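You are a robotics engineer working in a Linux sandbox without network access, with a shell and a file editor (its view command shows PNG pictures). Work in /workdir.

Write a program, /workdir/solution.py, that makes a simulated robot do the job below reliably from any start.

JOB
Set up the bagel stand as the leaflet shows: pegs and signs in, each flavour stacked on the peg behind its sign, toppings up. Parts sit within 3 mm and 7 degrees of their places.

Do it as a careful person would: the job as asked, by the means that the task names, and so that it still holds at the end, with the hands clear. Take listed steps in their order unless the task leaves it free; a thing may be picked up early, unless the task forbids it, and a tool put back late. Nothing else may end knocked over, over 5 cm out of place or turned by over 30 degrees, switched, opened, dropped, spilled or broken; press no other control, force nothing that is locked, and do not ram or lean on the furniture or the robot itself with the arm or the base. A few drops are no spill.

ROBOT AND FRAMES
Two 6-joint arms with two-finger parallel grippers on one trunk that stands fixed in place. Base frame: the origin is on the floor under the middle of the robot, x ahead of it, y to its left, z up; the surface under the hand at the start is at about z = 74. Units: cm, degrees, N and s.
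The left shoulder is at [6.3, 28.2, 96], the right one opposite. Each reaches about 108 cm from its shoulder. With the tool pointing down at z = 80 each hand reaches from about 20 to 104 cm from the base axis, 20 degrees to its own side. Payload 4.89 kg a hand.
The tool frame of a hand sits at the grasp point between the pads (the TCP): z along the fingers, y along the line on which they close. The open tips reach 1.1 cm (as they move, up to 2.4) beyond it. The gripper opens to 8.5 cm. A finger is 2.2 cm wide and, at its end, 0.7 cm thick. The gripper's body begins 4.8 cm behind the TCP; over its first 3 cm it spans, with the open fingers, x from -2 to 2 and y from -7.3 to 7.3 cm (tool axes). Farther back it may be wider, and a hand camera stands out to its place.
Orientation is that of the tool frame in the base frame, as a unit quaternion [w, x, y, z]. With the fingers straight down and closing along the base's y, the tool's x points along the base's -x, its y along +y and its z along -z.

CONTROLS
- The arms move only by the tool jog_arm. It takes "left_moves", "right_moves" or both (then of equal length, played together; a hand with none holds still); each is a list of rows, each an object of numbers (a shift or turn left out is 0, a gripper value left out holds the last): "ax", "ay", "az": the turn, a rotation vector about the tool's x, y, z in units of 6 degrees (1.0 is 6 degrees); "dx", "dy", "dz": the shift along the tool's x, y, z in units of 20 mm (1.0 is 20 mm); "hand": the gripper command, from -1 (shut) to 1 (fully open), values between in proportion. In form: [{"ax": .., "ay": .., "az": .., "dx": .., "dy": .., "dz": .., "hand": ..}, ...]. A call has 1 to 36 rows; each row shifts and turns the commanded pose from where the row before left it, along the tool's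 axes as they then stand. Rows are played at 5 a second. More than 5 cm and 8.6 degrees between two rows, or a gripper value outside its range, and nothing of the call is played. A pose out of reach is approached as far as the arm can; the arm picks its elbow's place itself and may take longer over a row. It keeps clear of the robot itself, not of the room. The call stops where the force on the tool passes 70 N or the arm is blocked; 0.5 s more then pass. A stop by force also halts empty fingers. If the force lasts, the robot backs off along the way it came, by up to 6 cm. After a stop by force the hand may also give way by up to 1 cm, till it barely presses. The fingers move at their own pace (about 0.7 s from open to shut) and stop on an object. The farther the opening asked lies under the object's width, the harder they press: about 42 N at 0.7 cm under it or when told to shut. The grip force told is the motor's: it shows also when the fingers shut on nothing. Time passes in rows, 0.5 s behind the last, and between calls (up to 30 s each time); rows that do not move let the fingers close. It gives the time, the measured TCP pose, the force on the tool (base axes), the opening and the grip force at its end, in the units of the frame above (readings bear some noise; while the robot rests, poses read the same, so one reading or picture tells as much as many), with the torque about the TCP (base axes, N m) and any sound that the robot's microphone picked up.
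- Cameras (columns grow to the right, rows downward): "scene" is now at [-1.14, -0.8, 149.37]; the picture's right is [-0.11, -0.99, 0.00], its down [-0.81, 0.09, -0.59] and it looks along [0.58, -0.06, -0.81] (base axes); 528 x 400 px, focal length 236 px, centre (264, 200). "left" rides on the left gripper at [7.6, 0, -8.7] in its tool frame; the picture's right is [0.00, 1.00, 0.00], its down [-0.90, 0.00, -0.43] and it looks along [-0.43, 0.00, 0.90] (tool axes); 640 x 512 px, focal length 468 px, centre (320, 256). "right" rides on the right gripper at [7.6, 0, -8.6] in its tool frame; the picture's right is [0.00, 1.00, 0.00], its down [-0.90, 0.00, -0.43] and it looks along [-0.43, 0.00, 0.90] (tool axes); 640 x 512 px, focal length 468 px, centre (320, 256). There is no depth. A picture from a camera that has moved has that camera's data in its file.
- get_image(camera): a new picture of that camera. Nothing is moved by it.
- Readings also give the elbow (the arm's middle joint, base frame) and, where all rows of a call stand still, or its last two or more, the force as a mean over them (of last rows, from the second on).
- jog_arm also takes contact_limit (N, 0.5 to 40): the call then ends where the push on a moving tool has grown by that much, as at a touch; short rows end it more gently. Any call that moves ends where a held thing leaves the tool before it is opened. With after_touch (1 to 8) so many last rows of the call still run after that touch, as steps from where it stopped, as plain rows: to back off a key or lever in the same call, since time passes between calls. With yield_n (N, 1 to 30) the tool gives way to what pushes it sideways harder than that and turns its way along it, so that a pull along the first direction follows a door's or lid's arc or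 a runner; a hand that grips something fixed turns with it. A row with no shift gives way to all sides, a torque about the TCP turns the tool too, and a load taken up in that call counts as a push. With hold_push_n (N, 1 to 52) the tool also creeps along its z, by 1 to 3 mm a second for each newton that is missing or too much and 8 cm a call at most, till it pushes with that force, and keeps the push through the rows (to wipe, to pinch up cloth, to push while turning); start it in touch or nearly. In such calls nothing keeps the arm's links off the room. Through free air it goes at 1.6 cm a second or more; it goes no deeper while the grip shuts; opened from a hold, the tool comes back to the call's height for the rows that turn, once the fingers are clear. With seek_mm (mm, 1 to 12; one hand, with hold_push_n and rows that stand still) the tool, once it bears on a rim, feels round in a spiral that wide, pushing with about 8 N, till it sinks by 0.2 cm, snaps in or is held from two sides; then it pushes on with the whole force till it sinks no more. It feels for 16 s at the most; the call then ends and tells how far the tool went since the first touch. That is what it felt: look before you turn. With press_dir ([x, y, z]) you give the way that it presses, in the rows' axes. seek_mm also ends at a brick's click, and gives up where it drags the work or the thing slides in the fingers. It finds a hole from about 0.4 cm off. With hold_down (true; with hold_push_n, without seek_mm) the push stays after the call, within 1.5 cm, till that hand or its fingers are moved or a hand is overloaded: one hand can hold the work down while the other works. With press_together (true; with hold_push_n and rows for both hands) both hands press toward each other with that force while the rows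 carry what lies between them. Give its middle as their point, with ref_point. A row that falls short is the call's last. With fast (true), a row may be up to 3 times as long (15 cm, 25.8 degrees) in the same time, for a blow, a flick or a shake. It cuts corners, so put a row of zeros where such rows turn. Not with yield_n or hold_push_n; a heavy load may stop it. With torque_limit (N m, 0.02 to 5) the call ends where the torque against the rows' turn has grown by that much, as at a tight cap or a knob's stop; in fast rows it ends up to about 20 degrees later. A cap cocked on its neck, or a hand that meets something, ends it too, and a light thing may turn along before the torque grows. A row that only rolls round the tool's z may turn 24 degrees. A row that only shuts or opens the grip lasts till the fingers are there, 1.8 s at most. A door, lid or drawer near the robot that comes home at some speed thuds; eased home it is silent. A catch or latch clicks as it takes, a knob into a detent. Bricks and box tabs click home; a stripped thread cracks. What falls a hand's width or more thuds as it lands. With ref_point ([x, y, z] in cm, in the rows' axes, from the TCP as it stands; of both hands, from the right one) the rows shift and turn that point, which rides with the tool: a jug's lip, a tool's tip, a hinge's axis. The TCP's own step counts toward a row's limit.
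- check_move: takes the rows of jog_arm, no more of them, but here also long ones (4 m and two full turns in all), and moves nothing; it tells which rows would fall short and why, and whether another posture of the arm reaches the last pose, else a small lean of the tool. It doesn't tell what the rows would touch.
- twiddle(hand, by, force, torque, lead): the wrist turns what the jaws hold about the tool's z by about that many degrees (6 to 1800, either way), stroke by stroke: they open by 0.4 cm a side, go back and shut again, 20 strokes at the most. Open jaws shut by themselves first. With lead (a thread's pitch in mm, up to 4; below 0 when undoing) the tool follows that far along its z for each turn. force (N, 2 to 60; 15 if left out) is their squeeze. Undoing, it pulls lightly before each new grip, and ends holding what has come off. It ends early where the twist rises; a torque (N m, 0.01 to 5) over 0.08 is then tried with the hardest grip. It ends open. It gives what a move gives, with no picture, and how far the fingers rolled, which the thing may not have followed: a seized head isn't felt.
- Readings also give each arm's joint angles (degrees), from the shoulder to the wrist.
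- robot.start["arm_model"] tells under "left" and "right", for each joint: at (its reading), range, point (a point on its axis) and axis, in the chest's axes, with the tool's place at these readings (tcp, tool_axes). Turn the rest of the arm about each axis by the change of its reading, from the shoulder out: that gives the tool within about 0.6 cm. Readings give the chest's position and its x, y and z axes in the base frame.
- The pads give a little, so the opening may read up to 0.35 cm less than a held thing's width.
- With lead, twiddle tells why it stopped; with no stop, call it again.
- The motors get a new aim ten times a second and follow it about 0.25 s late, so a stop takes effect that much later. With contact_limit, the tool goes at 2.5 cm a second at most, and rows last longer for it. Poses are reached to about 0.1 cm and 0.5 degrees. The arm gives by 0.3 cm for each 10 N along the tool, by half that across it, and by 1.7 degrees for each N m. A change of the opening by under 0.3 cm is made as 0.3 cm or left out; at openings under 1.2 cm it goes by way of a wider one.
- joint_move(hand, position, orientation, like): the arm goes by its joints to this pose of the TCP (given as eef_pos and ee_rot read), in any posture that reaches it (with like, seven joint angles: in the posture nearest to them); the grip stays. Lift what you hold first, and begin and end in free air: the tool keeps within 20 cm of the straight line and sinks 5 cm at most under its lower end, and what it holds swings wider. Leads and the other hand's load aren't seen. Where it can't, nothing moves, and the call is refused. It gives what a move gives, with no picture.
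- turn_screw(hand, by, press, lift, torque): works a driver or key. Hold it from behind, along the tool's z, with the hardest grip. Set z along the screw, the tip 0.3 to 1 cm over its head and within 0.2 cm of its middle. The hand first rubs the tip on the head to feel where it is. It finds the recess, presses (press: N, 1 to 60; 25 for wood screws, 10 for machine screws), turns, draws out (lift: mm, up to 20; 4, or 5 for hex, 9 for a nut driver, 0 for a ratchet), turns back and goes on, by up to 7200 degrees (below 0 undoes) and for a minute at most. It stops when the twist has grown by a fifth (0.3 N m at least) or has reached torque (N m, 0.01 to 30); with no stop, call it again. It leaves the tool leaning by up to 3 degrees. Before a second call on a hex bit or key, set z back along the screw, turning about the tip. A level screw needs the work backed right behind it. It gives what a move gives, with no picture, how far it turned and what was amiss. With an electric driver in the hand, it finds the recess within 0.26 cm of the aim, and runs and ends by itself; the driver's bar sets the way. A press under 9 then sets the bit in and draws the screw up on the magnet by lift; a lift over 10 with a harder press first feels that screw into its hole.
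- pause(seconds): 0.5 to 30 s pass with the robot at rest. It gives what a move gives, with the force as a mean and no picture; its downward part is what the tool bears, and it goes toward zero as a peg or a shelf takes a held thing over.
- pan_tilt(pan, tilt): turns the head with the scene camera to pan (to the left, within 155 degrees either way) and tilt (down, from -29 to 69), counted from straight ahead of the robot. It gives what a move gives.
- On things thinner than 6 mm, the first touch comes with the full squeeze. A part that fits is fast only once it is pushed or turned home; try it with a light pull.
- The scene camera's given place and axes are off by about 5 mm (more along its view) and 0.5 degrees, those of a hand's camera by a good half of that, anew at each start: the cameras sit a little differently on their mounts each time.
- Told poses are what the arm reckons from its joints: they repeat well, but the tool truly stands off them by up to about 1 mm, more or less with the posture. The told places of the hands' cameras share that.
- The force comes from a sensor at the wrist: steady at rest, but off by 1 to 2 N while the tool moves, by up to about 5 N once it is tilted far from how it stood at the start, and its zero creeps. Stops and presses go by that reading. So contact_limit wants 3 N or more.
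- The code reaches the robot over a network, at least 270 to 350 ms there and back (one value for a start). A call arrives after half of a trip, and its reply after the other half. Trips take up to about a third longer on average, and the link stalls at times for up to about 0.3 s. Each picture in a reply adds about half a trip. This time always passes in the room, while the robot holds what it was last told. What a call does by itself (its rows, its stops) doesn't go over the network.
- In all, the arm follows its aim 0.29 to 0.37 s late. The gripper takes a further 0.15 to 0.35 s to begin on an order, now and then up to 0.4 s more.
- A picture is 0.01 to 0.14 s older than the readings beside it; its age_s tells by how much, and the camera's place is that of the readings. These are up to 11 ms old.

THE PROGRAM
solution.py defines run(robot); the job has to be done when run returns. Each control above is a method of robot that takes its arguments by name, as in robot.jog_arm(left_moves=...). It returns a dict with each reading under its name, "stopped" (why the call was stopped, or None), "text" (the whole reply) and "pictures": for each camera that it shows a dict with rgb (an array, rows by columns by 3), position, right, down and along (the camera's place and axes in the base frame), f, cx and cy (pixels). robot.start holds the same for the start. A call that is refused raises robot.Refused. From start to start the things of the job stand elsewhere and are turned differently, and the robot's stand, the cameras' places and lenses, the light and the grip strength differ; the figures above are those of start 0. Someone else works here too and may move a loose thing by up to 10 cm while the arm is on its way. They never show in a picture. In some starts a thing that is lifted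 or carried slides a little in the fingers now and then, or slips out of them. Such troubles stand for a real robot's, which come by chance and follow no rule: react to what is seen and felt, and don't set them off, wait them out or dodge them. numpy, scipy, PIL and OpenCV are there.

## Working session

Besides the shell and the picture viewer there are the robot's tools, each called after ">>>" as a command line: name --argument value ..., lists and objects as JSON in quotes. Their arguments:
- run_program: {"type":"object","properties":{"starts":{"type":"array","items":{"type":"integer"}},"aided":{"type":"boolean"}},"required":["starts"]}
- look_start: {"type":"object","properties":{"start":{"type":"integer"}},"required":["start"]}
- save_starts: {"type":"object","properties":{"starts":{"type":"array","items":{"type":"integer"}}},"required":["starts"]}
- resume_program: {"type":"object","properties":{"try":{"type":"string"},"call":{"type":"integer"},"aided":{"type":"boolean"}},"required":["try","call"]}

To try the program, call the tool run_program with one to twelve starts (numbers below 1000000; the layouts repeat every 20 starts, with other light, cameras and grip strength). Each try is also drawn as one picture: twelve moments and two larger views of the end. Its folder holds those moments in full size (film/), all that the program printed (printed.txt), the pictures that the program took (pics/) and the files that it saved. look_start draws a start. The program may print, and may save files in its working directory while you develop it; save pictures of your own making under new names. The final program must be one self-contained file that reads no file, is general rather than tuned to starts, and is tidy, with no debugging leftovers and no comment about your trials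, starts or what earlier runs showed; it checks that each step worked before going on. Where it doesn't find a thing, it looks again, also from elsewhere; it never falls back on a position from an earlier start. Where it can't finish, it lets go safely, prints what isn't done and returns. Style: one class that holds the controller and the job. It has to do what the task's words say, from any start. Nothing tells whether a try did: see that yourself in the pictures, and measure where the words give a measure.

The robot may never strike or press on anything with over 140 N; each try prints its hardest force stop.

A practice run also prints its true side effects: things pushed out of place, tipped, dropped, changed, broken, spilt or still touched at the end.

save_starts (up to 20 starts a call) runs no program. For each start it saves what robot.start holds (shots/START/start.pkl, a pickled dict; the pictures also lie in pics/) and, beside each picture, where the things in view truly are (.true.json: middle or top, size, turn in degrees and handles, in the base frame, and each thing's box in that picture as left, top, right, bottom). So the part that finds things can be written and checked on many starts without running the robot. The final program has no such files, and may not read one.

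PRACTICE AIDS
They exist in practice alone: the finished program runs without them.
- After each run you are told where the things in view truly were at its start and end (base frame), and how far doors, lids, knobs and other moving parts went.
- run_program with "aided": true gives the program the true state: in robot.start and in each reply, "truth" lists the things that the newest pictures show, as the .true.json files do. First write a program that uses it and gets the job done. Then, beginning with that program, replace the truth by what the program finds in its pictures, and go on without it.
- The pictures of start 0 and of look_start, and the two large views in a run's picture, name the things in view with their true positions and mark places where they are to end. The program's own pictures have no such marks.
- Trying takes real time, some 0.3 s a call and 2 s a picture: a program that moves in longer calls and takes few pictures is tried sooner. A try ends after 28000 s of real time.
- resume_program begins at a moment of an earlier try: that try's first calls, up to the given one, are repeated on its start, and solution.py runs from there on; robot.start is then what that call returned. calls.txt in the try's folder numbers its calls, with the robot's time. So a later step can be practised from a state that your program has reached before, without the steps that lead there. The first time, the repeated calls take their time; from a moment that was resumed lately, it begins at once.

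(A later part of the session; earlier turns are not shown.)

```bash
cd /workdir; cat src/c_vision.py src/d_find.py
```

```text
    # ------------------------------------------------------------------ seeing

    @staticmethod
    def contour(form, size):
        """Samples of the lines that can make up a form's silhouette.

        Each has a point, a tangent, an outward direction, the radius of the tube round the line
        and the least cosine between the outward direction and the silhouette's normal.
        """
        samples = []

        def circle(centre, radius, count, outward, tube, cosine):
            for angle in (np.arange(count) + 0.5) * 2 * np.pi / count:
                spoke = np.array([np.cos(angle), np.sin(angle), 0.0])
                samples.append((centre + radius * spoke, np.cross(Z, spoke),
                                outward[0] * spoke + outward[1] * Z, tube, cosine))

        def line(centre, tangent, length, count, outward, tube, cosine):
            for share in (np.arange(count) + 0.5) / count - 0.5:
                samples.append((centre + share * length * tangent, tangent, outward, tube, cosine))

        half = np.sqrt(0.5)
        if form == 'bagel':
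            circle(0 * Z, 1.6, 32, (1, 0), 1.24, 0.0)
            circle(0 * Z, 1.8, 10, (-1, 0), 0.97, 0.0)
        elif form == 'stacked':
            circle(0 * Z, 1.6, 40, (0.82, 0.57), 1.24, 0.66)
        elif form == 'peg':
            for side in (-1, 1):
                line(0 * Z, Z, size[2] - 0.4, 14, side * X, size[0] / 2, 0.0)
                circle(side * size[2] / 2 * Z, size[0] / 2, 10, (half, side * half), 0.0, half)
        elif form == 'marks':
            for column in (-1, 0, 1):
                socket, slot = (np.array([column * PITCH, y, BASE_TOP]) for y in (SOCKET_Y, SLOT_Y))
                circle(socket, 0.95, 20, (-1, 0), 0.0, 0.0)
                for side in (-1, 1):
                    line(slot + side * 0.24 * Y, X, 5.2, 9, -side * Y, 0.0, 0.0)
                    line(slot + side * 2.88 * X, Y, 0.2, 2, -side * X, 0.0, 0.0)
        else:
            for axis, first, second in itertools.product(range(3), (-1, 1), (-1, 1)):
                outward = np.roll([0, first, second], axis)
                count = int(np.clip(size[axis] * 1.5, 1, max(10, size[axis] / 2)))
                if form != 'sheet' or outward[2] <= 0:
                    line(outward * size / 2, np.eye(3)[axis], 0.92 * size[axis], count, outward * half, 0.0, half)
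        return [np.array(column, np.float32) for column in zip(*samples)]

    @staticmethod
    def silhouette(contour, pose, eye):
        """Points and outward normals of a contour seen from `eye`, and which of them are on the
        silhouette. The pose may hold many positions and rotations at once."""
        points, tangents, outward, tube, cosine = contour
        position, back = np.float32(pose[0])[..., None, :], np.float32(pose[1]).swapaxes(-1, -2)
        normals = np.cross(tangents, points - (np.float32(eye) - position) @ np.float32(pose[1]))
        normals /= np.sqrt(np.einsum('...i,...i', normals, normals))[..., None] + 1e-6
        facing = np.einsum('...i,...i', normals, outward)
        normals *= np.sign(facing)[..., None]
        return (points + tube[:, None] * normals) @ back + position, normals @ back, np.abs(facing) >= cosine

    def look(self, hand):
        """Takes a picture with a hand's camera."""
        picture = self.robot.get_image(camera=hand)['pictures'][hand]
        logs = np.log(cv2.GaussianBlur(np.float32(picture['rgb']), (0, 0), 0.8) + 6)
        view = Record(hand=hand, colours=logs @ OPPONENT.T, focal=picture['f'],
                      centre=np.array([picture['cx'], picture['cy']]) - 0.5,
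                      told=(np.array(picture['position']),
                            np.transpose([picture[axis] for axis in ('right', 'down', 'along')])))
        self.mount(view)
        view.fingers = np.zeros(logs.shape[:2], np.uint8)
        position, rotation = self.pose(hand)
        opening = self.reply[hand + '_grip_width']
        tip = self.tip(opening)
        finger = ((1.2, -0.1, 0.9, tip + 0.1), (1.2, -0.1, 1.7, tip - 2.2), (1.2, -0.1, 1.9, tip - 3.8))
        knuckle = ((1.4, 0.0, 2.4, tip - 3.6), (2.0, -1.2, 3.4, tip - 6.0), (2.0, -opening / 2, 3.4, -5.0))
        for side, piece in itertools.product((-1, 1), (finger, knuckle)):
            corners = [(face * x, side * (opening / 2 + y), z)
                       for x, inner, outer, z in piece for face in (-1, 1) for y in (inner, outer)]
            self.cover(view, view.fingers, position + corners @ rotation.T)
        return view

    def mount(self, view):
        """Sets a view's camera pose from the told one and the arm's calibration."""
        arm = self.arms[view.hand]
        eye, view.axes = self.chain(view.told, (arm.camera_shift, arm.camera_turn))
        view.eye = eye + arm.offset

    @staticmethod
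    def project(view, points):
        local = (points - np.float32(view.eye)) @ np.float32(view.axes)
        return np.float32(local[..., :2] / np.maximum(local[..., 2:], 0.5) * view.focal + view.centre)

    def sample(self, view, image, points):
        """Values of an image at points in space; NaN outside of the picture."""
        pixels = self.project(view, points)
        values = cv2.remap(image, pixels.reshape(-1, pixels.shape[-2], 2), None, cv2.INTER_LINEAR,
                           borderValue=(np.nan,) * 3)
        return values.reshape(pixels.shape[:-1] + image.shape[2:])

    def cover(self, view, mask, points):
        cv2.fillConvexPoly(mask, cv2.convexHull(np.int32(np.round(self.project(view, points)))), 1)

    @staticmethod
    def deviation(colours, kind, spread):
        """How far colours lie from a kind's own, which pales where the picture is very bright."""
        warmth, pinkness, lightness = KINDS[kind][2]
        fade = np.float32(np.interp(colours[..., 2], [4.7, 5.15, 5.5], [1.0, 0.87, 0.5]))
        clipped = np.clip(1 - (colours[..., 2] - 5.44) * 8, 0.5, 1) if warmth > 0.3 else 1
        misses = (colours[..., 0] / clipped - warmth * fade, colours[..., 1] / clipped - pinkness * np.sqrt(fade),
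                  colours[..., 2] - lightness)
        return np.sqrt(sum((miss / scale) ** 2 for miss, scale in zip(misses, spread)))

    def outline(self, view, things):
        """Mask of the pixels that some things may take up."""
        mask = np.zeros_like(view.fingers)
        for thing in things:
            points, normals, on = self.silhouette(self.contours[thing.kind], thing.pose, view.eye)
            self.cover(view, mask, (points + 0.25 * normals)[on])
        return mask

    def relief(self, view, rack):
        """How unlike a fallen peg each pixel of the rack is. Both are of the same wood: the peg
        shows only by being paler than the shadows beside it."""
        paleness, top = view.colours[..., 2] - view.colours[..., 0], np.zeros_like(view.fingers)
        corners = np.array([(x, y, 1) for x in (-1, 1) for y in (-1, 1)]) * rack.size / 2
        self.cover(view, top, rack.pose[0] + corners @ rack.pose[1].T)
        width, relief = 0.5 * view.focal / np.linalg.norm(rack.pose[0] - view.eye), np.zeros_like(paleness)
        for face in (top, self.outline(view, [rack]) > top):
            total, weight = (cv2.GaussianBlur(np.float32(face) * values, (0, 0), width) for values in (paleness, 1))
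            relief += face * (3 + 12 * (total / (weight + 1e-6) - paleness))
        return relief

    def unlikeness(self, view, kind, hidden=()):
        """How far each pixel is from a kind's colour; NaN on the fingers and on hidden things."""
        colours = view.colours - np.float32(self.arms[view.hand].white)
        distance = np.minimum(self.deviation(colours, kind, KINDS[kind][3]), 8)
        for rack in [thing for thing in hidden if thing.kind == 'rack' and KINDS[kind][0] == 'peg']:
            distance = np.maximum(distance, self.relief(view, rack))
            hidden = [thing for thing in hidden if thing is not rack]
        distance[(view.fingers | self.outline(view, hidden)) > 0] = np.nan
        return distance

    def rate(self, contour, pose, views, maps, margin, least=0.45):
        """Share of the silhouette that has the right colour inside and another one outside.
        It is marked down where less than the share `least` is in view."""
        total = seen = possible = 0
        for view, distance in zip(views, maps):
            points, normals, on = self.silhouette(contour, pose, view.eye)
            inner, outer = (self.sample(view, distance, points + side * normals) for side in (-margin, margin))
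            match = np.clip((outer - inner) / 1.2, 0, 1) * np.clip((3.4 - inner) / 1.4, 0, 1)
            visible = on & np.isfinite(match)
            total += np.where(visible, match, 0).sum(-1)
            seen += visible.sum(-1)
            possible += on.sum(-1)
        return total / np.maximum(seen, least * possible + 1e-6)

    def edges(self, contour, pose, view, distance, reach):
        """Looks across the silhouette for edges. Gives the points, their normals, how far out
        the edge lies from each, and the width of a pixel there."""
        points, normals, on = self.silhouette(contour, pose, view.eye)
        pixel = float(np.linalg.norm(pose[0] - view.eye)) / view.focal
        reach = np.clip(reach / pixel, 3, 30)
        steps = np.arange(-reach - 2.5, reach + 3, 0.5)
        across = points[:, None] + normals[:, None] * (steps * pixel)[:, None]
        profiles = self.sample(view, distance, across)
        slope = np.nan_to_num(gaussian_filter1d(profiles, 2.2, axis=1, order=1, truncate=2.3)) * 2
        inside = np.nan_to_num(np.roll(profiles, 5, axis=1), nan=8)
        strength = slope * np.clip((4.2 - inside) / 2, 0, 1) * np.exp(-0.5 * (steps / reach) ** 2)
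        row, best = np.arange(len(points)), strength[:, 5:-5].argmax(1) + 5
        for _ in range(2):
            best = np.clip(best + slope[row[:, None], best[:, None] + [-1, 0, 1]].argmax(1) - 1, 1, len(steps) - 2)
        before, peak, after = (slope[row, best + shift] for shift in (-1, 0, 1))
        found = on & (peak > 0.2) & (before > 0) & (after > 0) & (inside[row, best] < 4.2)
        fine = np.clip(0.5 * (before - after) / np.minimum(before - 2 * peak + after, -1e-6), -1, 1)
        return points[found], normals[found], ((steps[best] + 0.5 * fine) * pixel)[found], pixel

    @staticmethod
    def solve(slopes, misses, noise, prior, state):
        """Robust least-squares step for a state that has a zero-mean prior."""
        step = np.zeros(len(state))
        for widen in (4, 2, 1, 1):
            weight = 0.25 / (noise ** 2 + ((misses - slopes @ step) / widen) ** 2) / widen ** 2
            weight /= 1 + ((misses - slopes @ step) / (3 * widen * noise)) ** 2
            step = np.linalg.solve(slopes.T * weight @ slopes + np.diag(prior ** -2),
                                   slopes.T * weight @ misses - state * prior ** -2)
        return step

    def fit(self, contour, pose, views, maps, freedom, reach=0.7, frame=np.eye(3)):
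        """Moves a pose till its silhouette lies on the edges in the views. `freedom` is how far it
        is expected to shift along and turn about each axis of `frame`."""
        state, fitted = np.zeros(6), pose
        for share in (1, 0.7, 0.45, 0.25, 0.15):
            slopes, misses, noise = [], [], []
            for view, distance in zip(views, maps):
                points, normals, miss, pixel = self.edges(contour, fitted, view, distance, reach * share)
                lever = np.radians(np.cross(points - fitted[0], normals))
                slopes.append(np.hstack([normals @ frame, lever @ frame]))
                misses.append(miss)
                noise.append(np.full(len(miss), 0.6 * pixel + 0.02 + 0.1 * reach * share))
            state += self.solve(np.vstack(slopes), np.hstack(misses), np.hstack(noise),
                                np.maximum(freedom, 1e-3), state)
            fitted = pose[0] + frame @ state[:3], self.turn(frame @ state[3:]) @ pose[1]
        return fitted

    def guesses(self, kind, view, distance, count, tumbled):
        """Random resting poses of a kind that put it on pixels of its colour."""
        rows, columns = np.nonzero(distance < 1.8)
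        chosen = self.random.integers(len(rows), size=count)
        rays = np.c_[(np.c_[columns[chosen], rows[chosen]] - view.centre) / view.focal, np.ones(count)] @ view.axes.T
        rotations = self.turn(self.random.uniform(0, 360, (count, 1)) * Z)
        level = np.full(count, TABLE + (0.4 if KINDS[kind][0] == 'bagel' and not tumbled else 0.0))
        if tumbled:
            leans = self.random.normal(0, 25, (count, 3)) * (self.random.random((count, 1)) < 0.4)
            sides = Rotation.create_group('O').as_matrix()[self.random.integers(24, size=count)]
            rotations = rotations @ self.turn(leans) @ sides
            level += self.random.choice([0.0, 0.0, 0.0, 0.5, 1.5, 2.6, 2.6], count)
        size = np.array(KINDS[kind][1])
        spots = np.einsum('nij,nj->ni', rotations, self.random.uniform(-0.45, 0.45, (count, 3)) * size)
        heights = level + np.abs(rotations[:, 2]) @ size / 2 + spots[:, 2]
        return view.eye + rays * ((heights - view.eye[2]) / rays[:, 2])[:, None] - spots, rotations

    def detect(self, kind, views, hidden=(), tumbled=False, near=None):
        """Finds things of a kind, standing as they should or `tumbled` anyhow, in the whole
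        picture or `near` a point. Gives pairs of rating and pose, the best first."""
        contour, maps = self.contours[kind], [self.unlikeness(view, kind, hidden) for view in views]
        margin = {'peg': 0.4, 'sign': 0.4, 'bagel': 0.5}.get(KINDS[kind][0], 1.0)
        seeds = [self.guesses(kind, view, distance, (8000 if tumbled else 2500) // len(views), tumbled)
                 for view, distance in zip(views, maps) if np.count_nonzero(distance < 1.8) > 20]
        if not seeds:
            return []
        positions, rotations = (np.concatenate(part) for part in zip(*seeds))
        if near is not None:
            close = np.linalg.norm((positions - near)[:, :2], axis=1) < 8
            positions, rotations = positions[close], rotations[close]
        if not len(positions):
            return []

        def rate(pose, margin):
            return self.rate(contour, pose, views, maps, margin) * (self.vacant(kind, pose[0]) if tumbled else 1)

        order = np.argsort(-rate((positions, rotations), margin))
        cells = np.c_[positions[order] // 2.5, np.abs(rotations[order, 2]).argmax(1)]
        kept = order[np.sort(np.unique(cells, axis=0, return_index=True)[1])[:36]]
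        positions, rotations = positions[kept], rotations[kept]
        free = np.array([1, 1, tumbled, tumbled, tumbled, 1])
        freedom = free * np.repeat([1.3 * margin, 12.0], 3)
        for scale in np.geomspace(1.3, 0.2, 10):
            steps = self.random.normal(size=(len(positions), 36, 6)) * freedom * scale
            steps[:, 0] = 0
            turns = self.turn(steps[..., 3:].reshape(-1, 3)).reshape(len(positions), -1, 3, 3)
< truncated lines 249-371 >
... np.pi:0.025]
            points = radius * np.cos(angle), radius * np.sin(angle), side * np.sqrt(1 - (radius - 1.8) ** 2)
        else:
            z, x = np.mgrid[-1.9:1.95:0.05, -2.2:2.25:0.05]
            points = x, np.full(x.shape, 0.2 * side), z
        colours = np.float32(view.colours - self.arms[view.hand].white)
        colours[np.isnan(self.unlikeness(view, part.kind, self.in_front(part, view)))] = np.nan
        return self.sample(view, colours, part.pose[0] + np.stack(points, -1) @ part.pose[1].T), side

    def facing(self, part, views):
        """The view that shows a bagel's or sign's face best."""
        normal = part.pose[1][:, 2 if part.form == 'bagel' else 1]
        return max(views, key=lambda view: abs((view.eye - part.pose[0]) @ normal)
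                   / np.linalg.norm(view.eye - part.pose[0]) * np.isfinite(self.surface(part, view)[0]).mean())

    def looks_right(self, part, views):
        """Whether a part is more like its own kind than like any other, in length or in colour."""
        rivals = [kind for kind in KINDS if KINDS[kind][0] == part.form]
        if part.form == 'peg':
            pegs = [self.thing(kind, self.chain(part.pose, (shift * Z, np.eye(3))))
                    for kind in rivals if kind != part.kind for shift in (-1, 1)]
            ratings = [self.match(peg, views, (0.1, 0.1, 0.1, 1, 1, 1))[0] * self.rests(peg) for peg in [part] + pegs]
            return ratings[0] > max(ratings) - 0.03
        colours = self.surface(part, self.facing(part, views))[0]
        colours = colours[len(colours) // 2 if part.support and part.form == 'sign' else 0:].reshape(-1, 3)
        colours = colours[np.isfinite(colours[:, 0])]
        if len(colours) < 100:
            return False
        colour = np.median(colours, 0)
        return part.kind == min(rivals, key=lambda kind: self.deviation(colour, kind, (0.15, 0.03, 0.5)))

    @staticmethod
    def speckle(colours):
        """Fine detail of the lightness along the rows of a grid of colours."""
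        lightness = colours[..., 2]
        return np.abs(gaussian_filter1d(lightness, 0.8, axis=1) - gaussian_filter1d(lightness, 3, axis=1))

    def find_top(self, part, views):
        """Turns a part's frame so that z points to a bagel's toppings or to a sign's lettered half."""
        view = self.facing(part, views)
        colours, side = self.surface(part, view)
        detail = np.nan_to_num(self.speckle(colours))
        if part.form == 'bagel':
            plain = np.interp(np.linalg.norm(view.eye - part.pose[0]), [14, 28], [0.05, 0.03])
            wrong = (np.percentile(detail, 93) > plain) != (side > 0)
        else:
            wrong = detail[:len(detail) // 2].sum() > detail[len(detail) // 2:].sum()
        if wrong:
            part.pose = part.pose[0], part.pose[1] @ self.turn(180 * Y)

    def level(self, part, views):
        """Takes a part to rest squarely on the surface under it, if it looks much as if it did."""
        position, rotation = part.pose
        axis = np.abs(rotation[2]).argmax()
        if part.form == 'peg' and axis != 2:
            up = Z - rotation[:, 2] * rotation[2, 2]
        else:
            up = rotation[:, axis] * np.sign(rotation[2, axis])
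        correction = Rotation.align_vectors([Z], [up])[0]
        square = self.thing(part.kind, (position.copy(), correction.as_matrix() @ rotation))
        square.pose[0][2] = self.floor(position) + self.extent(part, square.pose[1][2])
        limit = 12 if part.form == 'bagel' else 6
        if np.degrees(correction.magnitude()) < limit and abs(square.pose[0][2] - position[2]) < 0.35:
            part.pose = self.match(square, views, (0.3, 0.3, 0, 0, 0, 2))[1]

    def note_bagels(self, view):
        """Brings the list of the loose bagels up to date with a picture."""
        for bagel in self.parts():
            if bagel.form == 'bagel' and not bagel.placed:
                if self.shown(bagel, view) > 0.9 and self.match(bagel, [view], (0.4, 0.4, 0, 0, 0, 0))[0] < 0.45:
                    self.things = self.others(bagel)
        for _, flavour, count in COLUMNS:
            kind = flavour + ' bagel'
            if sum(thing.kind == kind for thing in self.things) >= count:
                continue
            for rating, pose in self.detect(kind, [view], self.parts()):
                bagel = self.thing(kind, pose)
                free = all(self.distance(thing, pose[0]) > 1.8 for thing in self.things if thing.form != 'tray')
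                if rating > 0.75 and free and self.looks_right(bagel, [view]):
                    bagel.pose[0][2] = self.floor(pose[0]) + bagel.size[2] / 2
                    self.things.append(bagel)

    def find_base(self, view):
        """The base's pose, if the picture shows it. The sockets and slots tell its front; when they
        are covered, the way that it faced before does."""
        for outline, (position, rotation) in self.detect('base', [view], self.parts())[:3]:
            turns = [self.thing('base', (position, self.turn(yaw * Z) @ rotation)) for yaw in (0, 180)]
            rating, pose = max((self.match(base, [view], (1, 1, 0, 0, 0, 3), contour=self.marks) for base in turns),
                               key=lambda pair: pair[0])
            if rating > 0.5:
                return pose
            if outline > 0.8 and self.base and np.linalg.norm(position - self.base.pose[0]) < 12:
                return max((base.pose for base in turns), key=lambda pose: pose[1][:, 0] @ self.base.pose[1][:, 0])
        return None

    def candidates(self, kind, views, hidden, least):
        """Poses, with y away from the robot, in which some pictures show a fixture; the best first."""
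        found = [pair for view in views for pair in self.detect(kind, [view], hidden)[:3] if pair[0] > least]
        for _, (position, rotation) in sorted(found, key=lambda pair: -pair[0]):
            yield position, self.turn(180 * (rotation[0, 1] < 0) * Z) @ rotation

    def note_fixtures(self, views):
        """Finds the rack, the trays and the leaflet; what is seated in the rack moves with it."""
        for kind, count, least in (('rack', 1, 0.7), ('tray', 2, 0.62)):
            known, kept = self.loose(kind), []
            for position, rotation in self.candidates(kind, views, [self.base], least):
                if len(kept) < count and all(np.linalg.norm(position - other) > 22 for other in kept):
                    kept.append(position)
                    same = [thing for thing in known if np.linalg.norm(thing.pose[0] - position) < 14]
                    if same and np.linalg.norm(same[0].pose[0] - position) > 1.5:
                        self.shift(same[0], (position, rotation))
                    elif not same and len(self.loose(kind)) < count:
                        self.things.append(self.thing(kind, (position, rotation)))
        if not self.loose('leaflet'):
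            self.note_leaflet(views)

    def note_leaflet(self, views):
        """Finds the leaflet, which faces the robot from behind all other things."""
        lean = self.turn(-LEAFLET_LEAN * X)
        for pose in self.candidates('leaflet', views, [self.base] + self.loose('tray'), 0.75):
            if pose[1][0, 1] > 0.7 and all((pose[0] - thing.pose[0]) @ pose[1][:, 1] > 0 for thing in self.things):
                leaflet = self.thing('leaflet', self.chain(pose, (lean @ LEAFLET_MIDDLE, lean)))
                leaflet.size = np.array(LEAFLET_ROOM)
                return self.things.append(leaflet)

    def racked(self, rack, kind, column, views):
        """Fits a peg or sign to one of the rack's holes; they are so wide that a peg may lean in
        them. Gives the rating and the part."""
        form, size = KINDS[kind][:2]
        hole = np.array([column * RACK_PITCH, RACK_PEG_Y if form == 'peg' else RACK_SIGN_Y, RACK_FLOOR + 0.6])
        options = []
        for lean in [0 * X] + [13 * self.turn(yaw * Z)[0] for yaw in range(0, 360, 45) if form == 'peg']:
            turn, play = self.turn(lean), 3 * lean.any()
            part = self.thing(kind, self.chain(rack.pose, (hole + (size[2] / 2 - 0.6) * turn[:, 2], turn)))
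            part.support = rack
            rating, part.pose = self.match(part, views, (0.3, 0.3, 0, play, play, 1))
            foot = part.pose[0] - (size[2] / 2 - 0.6) * part.pose[1][:, 2]
            if np.linalg.norm(self.chain(self.invert(rack.pose), (foot, turn))[0] - hole) < 0.7:
                options.append((rating - 0.02 * play, part))
        return max(options, key=lambda pair: pair[0], default=(0, None))

    def note_rack(self, rack):
        """Looks which pegs and signs stand in the rack."""
        self.things = [thing for thing in self.things if thing.support is not rack]
        hand = self.hand_for(rack.pose[0])
        square = self.angles(rack.pose[1])[2] + 90 - self.bearing(hand, rack.pose[0])
        views = [self.view(hand, rack.pose[0] + 3 * Z, 33, square + swing, lean)
                 for swing, lean in ((-35, 36), (0, 28), (35, 40))]
        rack.pose = self.match(rack, views, (1, 1, 0, 0, 0, 3))[1]
        for form, column in itertools.product(('sign', 'peg'), (-1, 0, 1)):
            options = [self.racked(rack, kind, column, views) for kind in KINDS if KINDS[kind][0] == form]
            for rating, part in sorted(options, key=lambda pair: -pair[0]):
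                if rating > 0.6 and (form == 'peg' or self.looks_right(part, views)):
                    self.things = [thing for thing in self.things if thing.form != form
                                   or np.linalg.norm(thing.pose[0] - part.pose[0]) > 2.5] + [part]
                    break

    def survey(self):
        """Finds everything on the table and calibrates both hand cameras on the base."""
        overviews, views, pose = self.overviews(), [], None
        for view in overviews:
            views.append(view)
            pose = pose or self.find_base(view)
            if pose and len(views) >= 3:
                break
        else:
            raise RuntimeError('the base was not found')
        self.base = self.thing('base', pose)
        self.things.append(self.base)
        self.note_fixtures(views)
        for hand in ('right', 'left'):
            self.calibrate_arm(hand, fixes_base=hand == 'right')
        for view in views:
            self.mount(view)
        self.things = [self.base]
        self.note_fixtures(views)
        for view in views:
            self.note_bagels(view)
        while len(self.things) < FIXTURES + BAGELS and (view := next(overviews, None)):
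            self.note_fixtures([view])
            self.note_bagels(view)
        for rack in self.loose('rack'):
            self.note_rack(rack)

    def calibrate_arm(self, hand, fixes_base):
        """Looks at the base from five places and calibrates the hand's camera on it."""
        arm = self.arms[hand]
        for _ in range(3):
            target = self.base.pose[0] + BASE_TOP * Z
            views = [self.view(hand, target, *place)
                     for place in ((38, 0, 5), (27, -70, 25), (27, 0, 42), (27, 70, 25), (25, 0, 0))]
            rating, pose = self.calibrate(hand, views, self.base)
            if rating > 0.8 and fixes_base:
                arm.offset = (TABLE + BASE_TOP - pose[0][2]) * Z
                self.base.pose = pose[0] + arm.offset, pose[1]
            elif rating > 0.8:
                arm.offset = self.base.pose[0] - pose[0]
            if rating > 0.8 and np.linalg.norm(arm.offset[:2]) < 0.5:
                arm.aim = self.pose(hand)
                return
            arm.offset, arm.camera_shift, arm.camera_turn = np.zeros(3), np.zeros(3), np.eye(3)
            self.refind_base(hand)
        raise RuntimeError('the %s camera could not be calibrated' % hand)

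    def refind_base(self, hand):
        """Looks from farther off for a base that is no longer where it was."""
        for place in ((45, 60, 20), (50, -60, 15), (45, 0, 15), (55, 90, 5)):
            pose = self.find_base(self.view(hand, self.base.pose[0], *place))
            if pose:
                return self.shift(self.base, pose)
        raise RuntimeError('the base was not found again')

    def check_base(self, view):
        """Follows the base in a picture taken over it; false if it is no longer there."""
        rating, pose = self.match(self.base, [view], (0.2, 0.2, 0, 0, 0, 0.7), contour=self.marks, least=0.2)
        if rating > 0.65:
            self.shift(self.base, pose)
            return True
        return self.match(self.base, [view], (0.1, 0.1, 0, 0, 0, 0.3), least=0.1)[0] > 0.5

    def inspect(self, kind, position):
        """Looks closely, from four sides, for a part in any pose near a place."""
        hand = self.hand_for(position)
        views = [self.view(hand, position, 28, *place) for place in ((-80, 35), (0, 32), (0, 3), (80, 35))]
        for rack in self.loose('rack'):
            rating, pose = self.match(rack, views, (1, 1, 0, 0, 0, 3))
            if rating > 0.7 and self.distance(rack, position) < 5:
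                self.shift(rack, pose)
        hidden = self.parts() + (self.loose('rack') if KINDS[kind][0] == 'peg' else [])
        for rough, pose in self.detect(kind, views, hidden, True, position)[:3]:
            part = self.thing(kind, pose)
            for _ in range(2):
                rating, part.pose = self.match(part, views, (0.5, 0.5, 0.5, 20, 20, 20))
            if rough > 0.55 and rating > 0.55 and self.rests(part) and self.looks_right(part, views):
                self.level(part, views)
                if part.form != 'peg':
                    self.find_top(part, views)
                self.things.insert(0, part)
                return part
        return None

    def sightings(self, kind, views):
        """Places at which some pictures seem to show a part of a kind."""
        for view in views:
            self.note_fixtures([view])
            found = self.detect(kind, [view], self.parts() + self.loose('rack'), True)
            yield from (position for rating, (position, _) in found if rating > 0.6)

    def search(self, kind, near):
        """Looks for a part that is not where it was: round `near`, all over the table, on the rack."""
        places = [self.sightings(kind, self.overviews()),
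                  (rack.pose[0] + x * rack.pose[1][:, 0] + Z for rack in self.loose('rack') for x in (-7, 7))]
        if near is not None:
            spot = np.r_[near[:2], TABLE + 2]
            views = (self.view(self.hand_for(spot), spot, 42, *place) for place in ((0, 8), (70, 30)))
            places = [self.sightings(kind, views), [spot]] + places
        tried = []
        for position in itertools.chain(*places):
            if all(np.linalg.norm((position - other)[:2]) > 4 for other in tried):
                tried.append(position)
                if self.inspect(kind, position):
                    return True
        return False
```

```bash
cd /workdir; cat src/e_plan.py; cat dev/hook.py; cat dev/sum.py; cat dev/meas.py
```

```text
    # ------------------------------------------------------------------ planning

    def grasps(self, part):
        """Ways to take a part: pairs of tool pose and the part's width between the pads."""
        position, rotation = part.pose
        if part.form == 'sign':
            pinches = [(rotation @ self.turn(spin * Z), 1.4, part.size[0]) for spin in (0, 180)]
            pinches += [(rotation @ self.turn(spin * Y), 0.0, part.size[2]) for spin in (90, -90)]
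        else:
            level = np.degrees(np.arctan2(-rotation[2, 0], rotation[2, 1])) if abs(rotation[2, 2]) < 0.999 else 0
            ends, along = ((0, 180), part.size[2] / 2 - 1.8) if part.form == 'peg' else ((0,), 0.0)
            pinches = [(rotation @ self.turn((level + spin) * Z) @ self.turn(end * X), along, part.size[0])
                       for spin in range(0, 360, 5 * len(ends) + 5) for end in ends]
        handling = HANDLING[part.form]
        bottom = position[2] - self.extent(part, rotation[2])
        pitches = self.turn(np.arange(0, 360, handling.pitch)[:, None] * X) @ -np.array([Y, X, Z])
        for frame, along, width in pinches:
            point = position + along * frame[:, 2]
            room = point[2] - bottom - handling.gap
            for tool in frame @ pitches:
                slant, steep = abs(tool[2, 0]), -tool[2, 2]
                if steep > 0.45 and abs(tool[2, 1]) < 0.6:
                    # A slanted finger has only its lower corner beside a flat part.
                    side = 1.1 if slant < 0.1 else min(1.1, room / (steep + slant))
                    depth = min(handling.depth, (room - side * slant) / steep)
                    touch = np.array([(side - 1.1) * np.sign(tool[2, 0]), 0, self.tip(width) - depth])
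                    yield (point - tool @ touch, tool), width

    def effort(self, hand, poses, opening, things):
        """How awkward each of some tool poses is; infinite where it is blocked or out of reach."""
        positions, rotations = (np.array(column) for column in zip(*poses))
        balls = self.body(opening)
        tight = self.clearance(hand, (positions, rotations), balls, things)
        ways = [(positions - back * rotations[..., 2] + 0.45 * Z, rotations) for back in (0, 1.5, 3, 5.5)]
        roomy = np.min([self.clearance(hand, way, balls, things) for way in ways], 0)
        _, stretch, roll = self.wrist(hand, (positions, rotations))
        lean = np.degrees(np.arccos(np.clip(-rotations[:, 2, 2], -1, 1)))
        cost = (12 * np.maximum(0.6 - roomy, 0) + (roll / 130) ** 2 + lean / 35 + 3 * np.maximum(-rotations[:, 2, 0], 0)
                + 0.01 * stretch + 0.4 * np.maximum(stretch - 75, 0) + 0.2 * np.maximum(32 - stretch, 0))
        return np.where((tight > -0.15) & (roomy > 0.05) & (stretch < 80.5) & (roll < 168) & (lean < 64), cost, np.inf)

    def seat_pose(self, seat, turn=np.eye(3)):
        return self.chain(self.base.pose, (seat.position, turn))

    def seatings(self, part, hold, seat):
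        """Ways to put a held part into its seat: pairs of cost and tool pose. A bagel that would
        have to be dropped the last bit of its way costs more, for it may bounce off centre."""
        turns = self.turn(np.arange(0, 360, 180 if part.form == 'sign' else 10)[:, None] * Z)
        if part.form == 'peg':
            turns = turns @ self.turn(180 * (hold[0] @ hold[1][:, 2] > 0) * X)
        tools = [self.tool_at(seat, turn, hold) for turn in turns]
        drop = self.chain(tools[0], hold)[0][2] - self.seat_pose(seat)[0][2]
        return [(12 * min(drop, 1) + 4 * (part.form == 'sign' and index), tool) for index, tool in enumerate(tools)]

    def tool_at(self, seat, turn, hold):
        """Where the tool lets go of a part: at its seat or, if a peg would meet the palm, higher."""
        tool = self.chain(self.seat_pose(seat, turn), self.invert(hold))
        if seat.peg_top is None or tool[1][2, 2] > -0.9:
            return tool
        return self.raised(tool, max(0.0, self.base.pose[0][2] + seat.peg_top - 4.45 - tool[0][2]))

    def free_spot(self, part):
        """A clear place on the table near a part, among the other things."""
        fixtures = [thing for thing in self.things if thing.form in ('box', 'tray')]
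        corners = np.vstack([thing.pose[0] + self.contours[thing.kind][0] @ thing.pose[1].T for thing in fixtures])
        low, high = corners.min(0) + 4, corners.max(0) - 4
        spots = np.mgrid[max(low[0], 32):min(high[0], 72):1.5, low[1]:high[1]:1.5, TABLE + 0.5:TABLE + 1]
        spots = spots.reshape(3, -1).T
        room = np.min([self.distance(thing, spots) for thing in self.others(part)], 0)
        merit = np.minimum(room, 10) - 0.06 * np.linalg.norm(spots - part.pose[0], axis=1)
        return spots[(merit + self.random.normal(0, 0.3, len(spots))).argmax()]

    def restings(self, part, hold, spot, opening):
        """Ways to lay a held part down at a spot: pairs of cost and tool pose. A bagel is let go so
        that it tips over toppings up, if the hand can turn it that far."""
        pitches = np.arange(-55, 56, 5)
        ups = np.array([(self.tool(0, pitch) @ hold[1])[2] for pitch in pitches])
        if part.form == 'bagel':
            costs = np.where(ups[:, 2] > 0.3, 3 * (1 - ups[:, 2]), 40 + 5 * ups[:, 2])
        else:
            costs = 10 * (np.abs(ups[:, 2]) if part.form == 'peg' else np.hypot(ups[:, 0], ups[:, 2]))
        options = []
        for yaw in range(0, 360, 30):
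            rotation = self.tool(yaw, pitches[costs.argmin()])
            position = spot - rotation @ hold[0]
            position[2] = TABLE + 0.15 + max(self.extent(part, rotation[2] @ hold[1]) - rotation[2] @ hold[0],
                                             self.overhang(rotation, opening))
            options.append((costs.min() + self.random.uniform(0, 1.5), (position, rotation)))
        return options

    def plans(self, part, seat):
        """Ways to bring a part to its seat or, with no seat, to a free spot; the easiest first."""
        others, plans = self.others(part), []
        grasps = list(self.grasps(part))
        spot = None if seat else self.free_spot(part)
        for hand, width in itertools.product(SIDES, sorted({width for _, width in grasps})):
            picks = [tool for tool, across in grasps if across == width]
            opening = width + HANDLING[part.form].spare
            endings = {}
            for pick, cost in zip(picks, self.effort(hand, picks, opening, others)):
                if not np.isfinite(cost):
                    continue
                hold = self.chain(self.invert(pick), part.pose)
                axes = hold[1] if part.form == 'sign' else hold[1][:, 2]
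                style = tuple(np.round(np.r_[hold[0], axes.ravel()], 2))
                if style not in endings:
                    extras, goals = zip(*(self.seatings(part, hold, seat) if seat
                                          else self.restings(part, hold, spot, opening)))
                    endings[style] = (goals, self.effort(hand, goals, opening, others) + extras,
                                      np.array([self.split(hand, goal)[6] for goal in goals]))
                goals, costs, yaws = endings[style]
                tries = sum(np.linalg.norm(pick[0] - old[0]) < 2 and np.trace(pick[1].T @ old[1]) > 2.8
                            for old in self.picks)
                costs = (costs + cost + np.abs(yaws - self.split(hand, pick)[6]) / 300
                         + 0.5 * self.arms[hand].parked + 1.5 * tries)
                goal = goals[costs.argmin()]
                if np.isfinite(costs.min()) and tries < 3:
                    plans.append(Record(cost=costs.min(), part=part, seat=seat, hand=hand, width=width,
                                        opening=opening, hold=hold, pick=pick, goal=goal,
                                        turn=self.base.pose[1].T @ goal[1] @ hold[1]))
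        return sorted(plans, key=lambda plan: plan.cost)

    def choose(self, parts, seat):
        """The easiest plan that an arm can carry out with the first part that has one. A part that
        is awkward to take goes aside first."""
        for part, target in itertools.product(parts, (seat, None)):
            for plan in self.plans(part, target)[:14]:
                self.use(plan.hand)
                above = self.backed(plan.pick, 8)
                if self.reachable(plan.hand, [above, plan.pick, above, self.raised(plan.goal, 8), plan.goal]):
                    self.picks.append(plan.pick)
                    return plan
        return None

    def shoves(self, part):
        """Ways for shut finger tips to push a part along and off what it lies against: pairs of
        hand and tool poses, the easiest first. A peg is pushed by one of its ends."""
        (middle, rotation), others, options = part.pose, self.others(part), []
        axis = rotation[:, np.abs(rotation[2, :2]).argmin() if part.form == 'sign' else 2]
        headings = np.degrees(np.arctan2(axis[1], axis[0])) + np.arange(0, 360, 180 if part.form == 'peg' else 30)
        level = middle[2] - self.extent(part, rotation[2]) + (0.15 if part.form == 'sign' else 0.3)
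        outline = middle + self.contours[part.kind][0] @ rotation.T
        for heading, side in itertools.product(headings, (-1, 1)):
            ahead, aside, _ = self.turn(heading * Z).T
            rear = middle - self.extent(part, ahead @ rotation) * ahead
            tips = rear + np.array([(-2.0, 0.75), (0.0, 0.75), (3.0, 1.9)]) @ [ahead, side * aside]
            room = np.min([self.distance(thing, outline + tips[2] - tips[0]) for thing in others], 0)
            crowding = np.maximum(1.5 - room, 0).mean()
            for hand, spin, pitch in itertools.product(SIDES, range(0, 360, 90), (-25, 0, 25)):
                tool = self.tool(heading + spin, pitch)
                places = tips - self.tip(0) * tool[:, 2]
                places[:, 2] = level + self.overhang(tool, 0.0)
                way = [(place, tool) for place in places]
                cost = self.effort(hand, way, 0.0, others).mean() + 4 * crowding + self.random.uniform(0, 0.5)
                if np.isfinite(cost):
                    options.append((cost, hand, way))
        return [option[1:] for option in sorted(options, key=lambda option: option[0])]

    def detour(self, part, seat):
        """Corners that keep a carried part from passing over the other pegs and their stacks."""
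        x, y, _ = self.chain(self.invert(self.base.pose), part.pose)[0]
        goal = seat.position[0]
        if part.form != 'sign':
            corners = [(goal, SOCKET_Y + 7 * np.sign(y - SOCKET_Y))]
        elif y < SLOT_Y + 1:
            corners = []
        else:
            end = 18 * np.sign(x + goal if y > 8 else x)
            corners = [(end, 9)] * bool(y > 8) + [(end, -9), (goal, -9)]
        return [self.chain(self.base.pose, (np.array([*corner, 0]), np.eye(3)))[0][:2] for corner in corners]



# ======================= development harness (not part of the final program)
import pickle, copy, sys, time, traceback
np.set_printoptions(suppress=True, linewidth=200, precision=2)
FAULT = {}; ONLY = None; DROP = {}; POWER = 1.3
#FAULTS#
class Rec:
    def __init__(s, robot):
        s.r = robot; s.start = robot.start; s.Refused = robot.Refused; s.n = 0; s.clock = robot.start['clock']; s.f = open('trace.txt', 'w'); s.truth = None; s.pics = 0
    def say(s, *a):
        print('%4d %6.1f' % (s.n, s.clock), *a, file=s.f, flush=True)
    def __getattr__(s, name):
        def call(**kw):
            s.n += 1
            try: r = getattr(s.r, name)(**kw)
            except s.Refused as e:
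                s.say('  REFUSED', name, e); raise
            s.clock = r.get('clock', s.clock)
            if name == 'get_image': s.truth = r.get('truth'); s.pics += 1; s.pic = {k: v for k, v in r['pictures'][kw['camera']].items() if k != 'rgb'}
            if name == 'check_move' and 'fall short' in r['text']: s.say('  unreachable', r['text'][:200])
            if name == 'jog_arm':
                h = 'left' if 'left_moves' in kw else 'right'
                s.say('    jog', h[0], len(kw[h + '_moves']), np.array(r[h + '_eef_pos']), 'w', r[h + '_grip_width'], r[h + '_finger_force'], 'F', np.array(r[h + '_ft_force']),
                      {k: v for k, v in kw.items() if 'moves' not in k} or '', r['stopped'] or '', r.get('sound') or r.get('sounds') or '')
            return r
        return call
def stack():
    f = sys._getframe(2); o = []
    while f:
        if f.f_code.co_name in BagelStand.__dict__ and f.f_code.co_qualname.startswith('BagelStand'): o.append(f.f_code.co_name)
        f = f.f_back
    return '<'.join(o[:3])
class Dev(BagelStand):
    def __init__(s, robot):
        s.log = []; s.counts = {}; s.dice = np.random.default_rng(int(time.time() * 1000) % 99991); super().__init__(robot)
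    def look(s, hand):
        v = super().look(hand); v.i = len(s.log); v.truth = s.robot.truth
        s.log.append(dict(h=hand, tag=stack(), n=s.robot.n, k=s.robot.pics, pic=s.robot.pic, truth=v.truth,
                          last={k: x for k, x in s.reply.items() if k not in ('pictures', 'truth', 'arm_model')},
                          state=copy.deepcopy((s.arms, s.things, s.base))))
        s.robot.say('  look', v.i, hand, stack()); return v
    def err(s, kind, pose, truth):
        c = [t for t in truth or [] if t['name'].endswith(kind)]
        if not c: return ''
        t = min(c, key=lambda t: np.linalg.norm(pose[0] - t['centre']))
        return 'err %s tilt %s' % (pose[0] - t['centre'], t.get('tilt'))
    def match(s, thing, views, *a, **k):
        r, p = super().match(thing, views, *a, **k); w = stack()
        if not w.startswith('note_'):
            s.robot.say('    match', thing.kind, w.split('<')[0], '%.2f' % r, 'moved', p[0] - thing.pose[0], s.angles(p[1] @ thing.pose[1].T).round(1), s.err(thing.kind, p, views[-1].truth))
        return r, p
    def find_top(s, part, views):
        c, side = s.surface(part, s.facing(part, views)); d = np.nan_to_num(s.speckle(c)); before = part.pose[1]
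        super().find_top(part, views)
        s.robot.say('    top', part.kind, 'p93 %.3f' % np.percentile(d, 93), 'seen %.2f' % np.isfinite(c).mean(), 'halves %.0f %.0f' % (d[:len(d) // 2].sum(), d[len(d) // 2:].sum()), 'z', part.pose[1][:, 2], 'FLIPPED' * (before is not part.pose[1]))
    def survey(s):
        super().survey()
        for h, a in s.arms.items(): s.robot.say('arm', h, a.offset, a.camera_shift, s.angles(a.camera_turn), a.white)
        T = [t for e in s.log for t in e['truth'] or []]
        for t in s.things: s.robot.say('thing', t.kind, t.pose[0], '%.1f' % s.angles(t.pose[1])[2], s.err(t.kind, t.pose, T))
        if len(s.things) != 21: print('survey found', len(s.things))
    def attempt(s, seat):
        s.robot.say('ATTEMPT', seat.kind, seat.position); s.seat = seat; s.counts['attempts'] = s.counts.get('attempts', 0) + 1
        super().attempt(seat)
    def shoves(s, part):
        o = super().shoves(part)
        s.robot.say('  shoves', part.kind, len(o), *([o[0][0], s.split(o[0][0], o[0][1][0]), o[0][1][-1][0]] if o else [])); return o
    def choose(s, parts, seat):
        p = super().choose(parts, seat)
        if p is None: return s.robot.say('  NO PLAN')
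        s.robot.say('  plan', p.hand, '%.2f' % p.cost, 'seat' if p.seat else 'ASIDE', s.split(p.hand, p.pick), s.split(p.hand, p.goal)); return p
    def inspect(s, kind, position):
        p = super().inspect(kind, position)
        s.robot.say('  inspect', kind, position, '->', p and (p.pose[0], p.pose[1][2], s.err(kind, p.pose, s.robot.truth))); return p
    def detect(s, kind, views, hidden=(), tumbled=False, near=None):
        f = super().detect(kind, views, hidden, tumbled, near)
        if tumbled or 'bagel' not in kind: s.robot.say('    detect', kind, [v.i for v in views], *['%.2f %s' % (r, p[0].round(1)) for r, p in f[:3]])
        return f
    def seats(s):
        return [x for x in super().seats() if ONLY is None or ONLY(x)]
    def travel(s, hand, goal, opening=None, corners=()):
        load = s.arms[hand].load
        if load and stack().startswith('insert') and not getattr(s.seat, 'dropped', False):
            s.seat.dropped = True
            if s.dice.random() < DROP.get(load.form, 0):
                rows = s.rows(hand, s.route(hand, goal, s.body(s.reply[hand + '_grip_width'], load), corners), 4.0, 7.5, 2)[:34]
                k = int(len(rows) * s.dice.random() ** POWER); rows = rows[:k + 3]; rows[max(0, len(rows) - 4)]['hand'] = min(1, (load.size[0] + 1.5) / 4.25 - 1)
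                s.jog(hand, rows); s.arms[hand].aim = s.pose(hand); s.robot.say('  FAULT drop at row', k, load.pose[0]); s.counts['drops'] = s.counts.get('drops', 0) + 1
                s.robot.pause(seconds=1)
                raise RuntimeError('the %s was dropped on purpose' % load.kind)
        return super().travel(hand, goal, opening, corners)
    def insert(s, plan):
        part = s.arms[plan.hand].load; n = s.counts[part.kind] = s.counts.get(part.kind, 0) + 1
        if (part.kind, n) in FAULT:
            x, y, z, roll = FAULT[part.kind, n]; h = plan.hand
            p = s.chain(s.base.pose, (np.array([x, y, 0.]), np.eye(3)))[0]; p[2] = z
            R = s.pose(h)[1]; R = R @ s.turn(roll * Y)
            s.travel(h, (p - R @ part.hold[0], R)); s.robot.say('  FAULT drop'); s.grip(h, 8.5); s.robot.pause(seconds=1)
            part.pose = s.chain(s.pose(h), part.hold)
            raise RuntimeError('the %s was dropped on purpose' % part.kind)
        return super().insert(plan)
def run(robot):
    r = Rec(robot); s = Dev(r); t = time.process_time()
    global print
    import builtins
    def print(*a, **k):
        if 'on purpose' not in str(a): builtins.print(*a, **k)
        if 'file' not in k: r.say('PRINT', *a)
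    try: s.work()
    except Exception: print(traceback.format_exc())
    finally:
        pickle.dump(s.log, open('log.pkl', 'wb'))
        print('clock %.0f cpu %.0f calls %d pics %d attempts %d drops %d' % (r.clock, time.process_time() - t, r.n, r.pics, s.counts.get('attempts', 0), s.counts.get('drops', 0)))
import pickle,sys,glob,re,numpy as np
np.set_printoptions(suppress=True,linewidth=200,precision=2)
COL={'flax':-1,'sesame':0,'beetroot':1}
for d in sorted(glob.glob(f'/workdir/runs/{sys.argv[1]}*')):
    T=open(d+'/trace.txt').read().split('\n'); L=pickle.load(open(d+'/log.pkl','rb'))
    print('==',d.split('/')[-1],' | '.join(l.split()[0]+' '+l.split('PRINT')[1].strip()[:110] for l in T if 'PRINT' in l))
    mins={}
    for l in T:
        m=re.search(r'match (.*) (approach|check_hold|check_base|seated) (\d\.\d\d)',l)
        if m and float(m[3])>.02: mins.setdefault(m[2][-4:]+'-'+m[1].split()[-1][:3],[]).append(float(m[3]))
    print('   min',' '.join(f'{k}:{min(v):.2f}' for k,v in sorted(mins.items())),'seeks',[l.split()[0] for l in T if 'seek_mm' in l],'maxgrip',max([float(m[2]) for l in T for m in [re.search(r'\] w ([45]\.\d+) (\d+\.\d+)',l)] if m and float(m[2])<12]+[0]))
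    tr=[e['truth'] for e in L if e['truth']]
    if not tr: continue
    b=[t for u in tr for t in u if 'base' in t['name']]; moved=np.subtract(b[-1]['centre'],b[0]['centre']); b=b[-1]; a=np.radians(b['yaw']); R=np.array([[np.cos(a),-np.sin(a)],[np.sin(a),np.cos(a)]])
    fin={}
    for u in tr:
        for t in u:
            if 'base' in t['name']: continue
            l=R.T@np.subtract(t['centre'],b['centre'])[:2]; c=round(l[0]/8.8); k=t['name'].split()[1]
            e=l-[c*8.8,-4.4 if k=='sign' else 2]
            if np.linalg.norm(e)<1 and abs(c)<2:
                z=t['centre'][2]; key=(k[0],c,round((z-77.6)/2) if k=='bagel' else 0); fin[key]=(np.linalg.norm(e),t['tilt'],z)
    print('   base moved',moved,' '.join(f"{k[0]}{k[1]+1}{k[2] if k[0]=='b' else ''}:{v[0]*100:.0f}"+(f"/{v[1]}" if v[1] else '') for k,v in sorted(fin.items()) if k[2]<(4 if k[1]==0 else 3)))
# paste "truly, at the end" lines on stdin
import sys,re,numpy as np
COL={'flax':-1,'sesame':0,'beetroot':1}
for line in sys.stdin:
    if ':' not in line: continue
    tag,rest=line.split(':',1)
    T=[(m[1].strip(),np.array([float(x) for x in m[2].split(',')]),float(m[3])) for m in re.finditer(r'([a-z ]+?) (?:middle )?\[([^\]]+)\](?:, turned)? ?(-?[\d.]+)?',rest) if m[3] or m.groups()[2] is not None] if 'turned' in rest else []
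    b=T[0]; a=np.radians(b[2]); R=np.array([[np.cos(a),-np.sin(a)],[np.sin(a),np.cos(a)]]); o=[]
    for n,p,y in T[1:]:
        if n.split()[-1] not in('peg','sign','bagel'): continue
        l=R.T@(p-b[1])[:2]; c=COL.get(n.split()[0],round(l[0]/8.8)); e=l-[c*8.8,-4.4 if 'sign' in n else 2]
        o.append((np.linalg.norm(e),n[:4]+n.split()[-1][0]+'%.0f'%p[2]))
    print(tag,len(o),' '.join('%s:%.2f'%(n,e) for e,n in sorted(o,reverse=True)))
```

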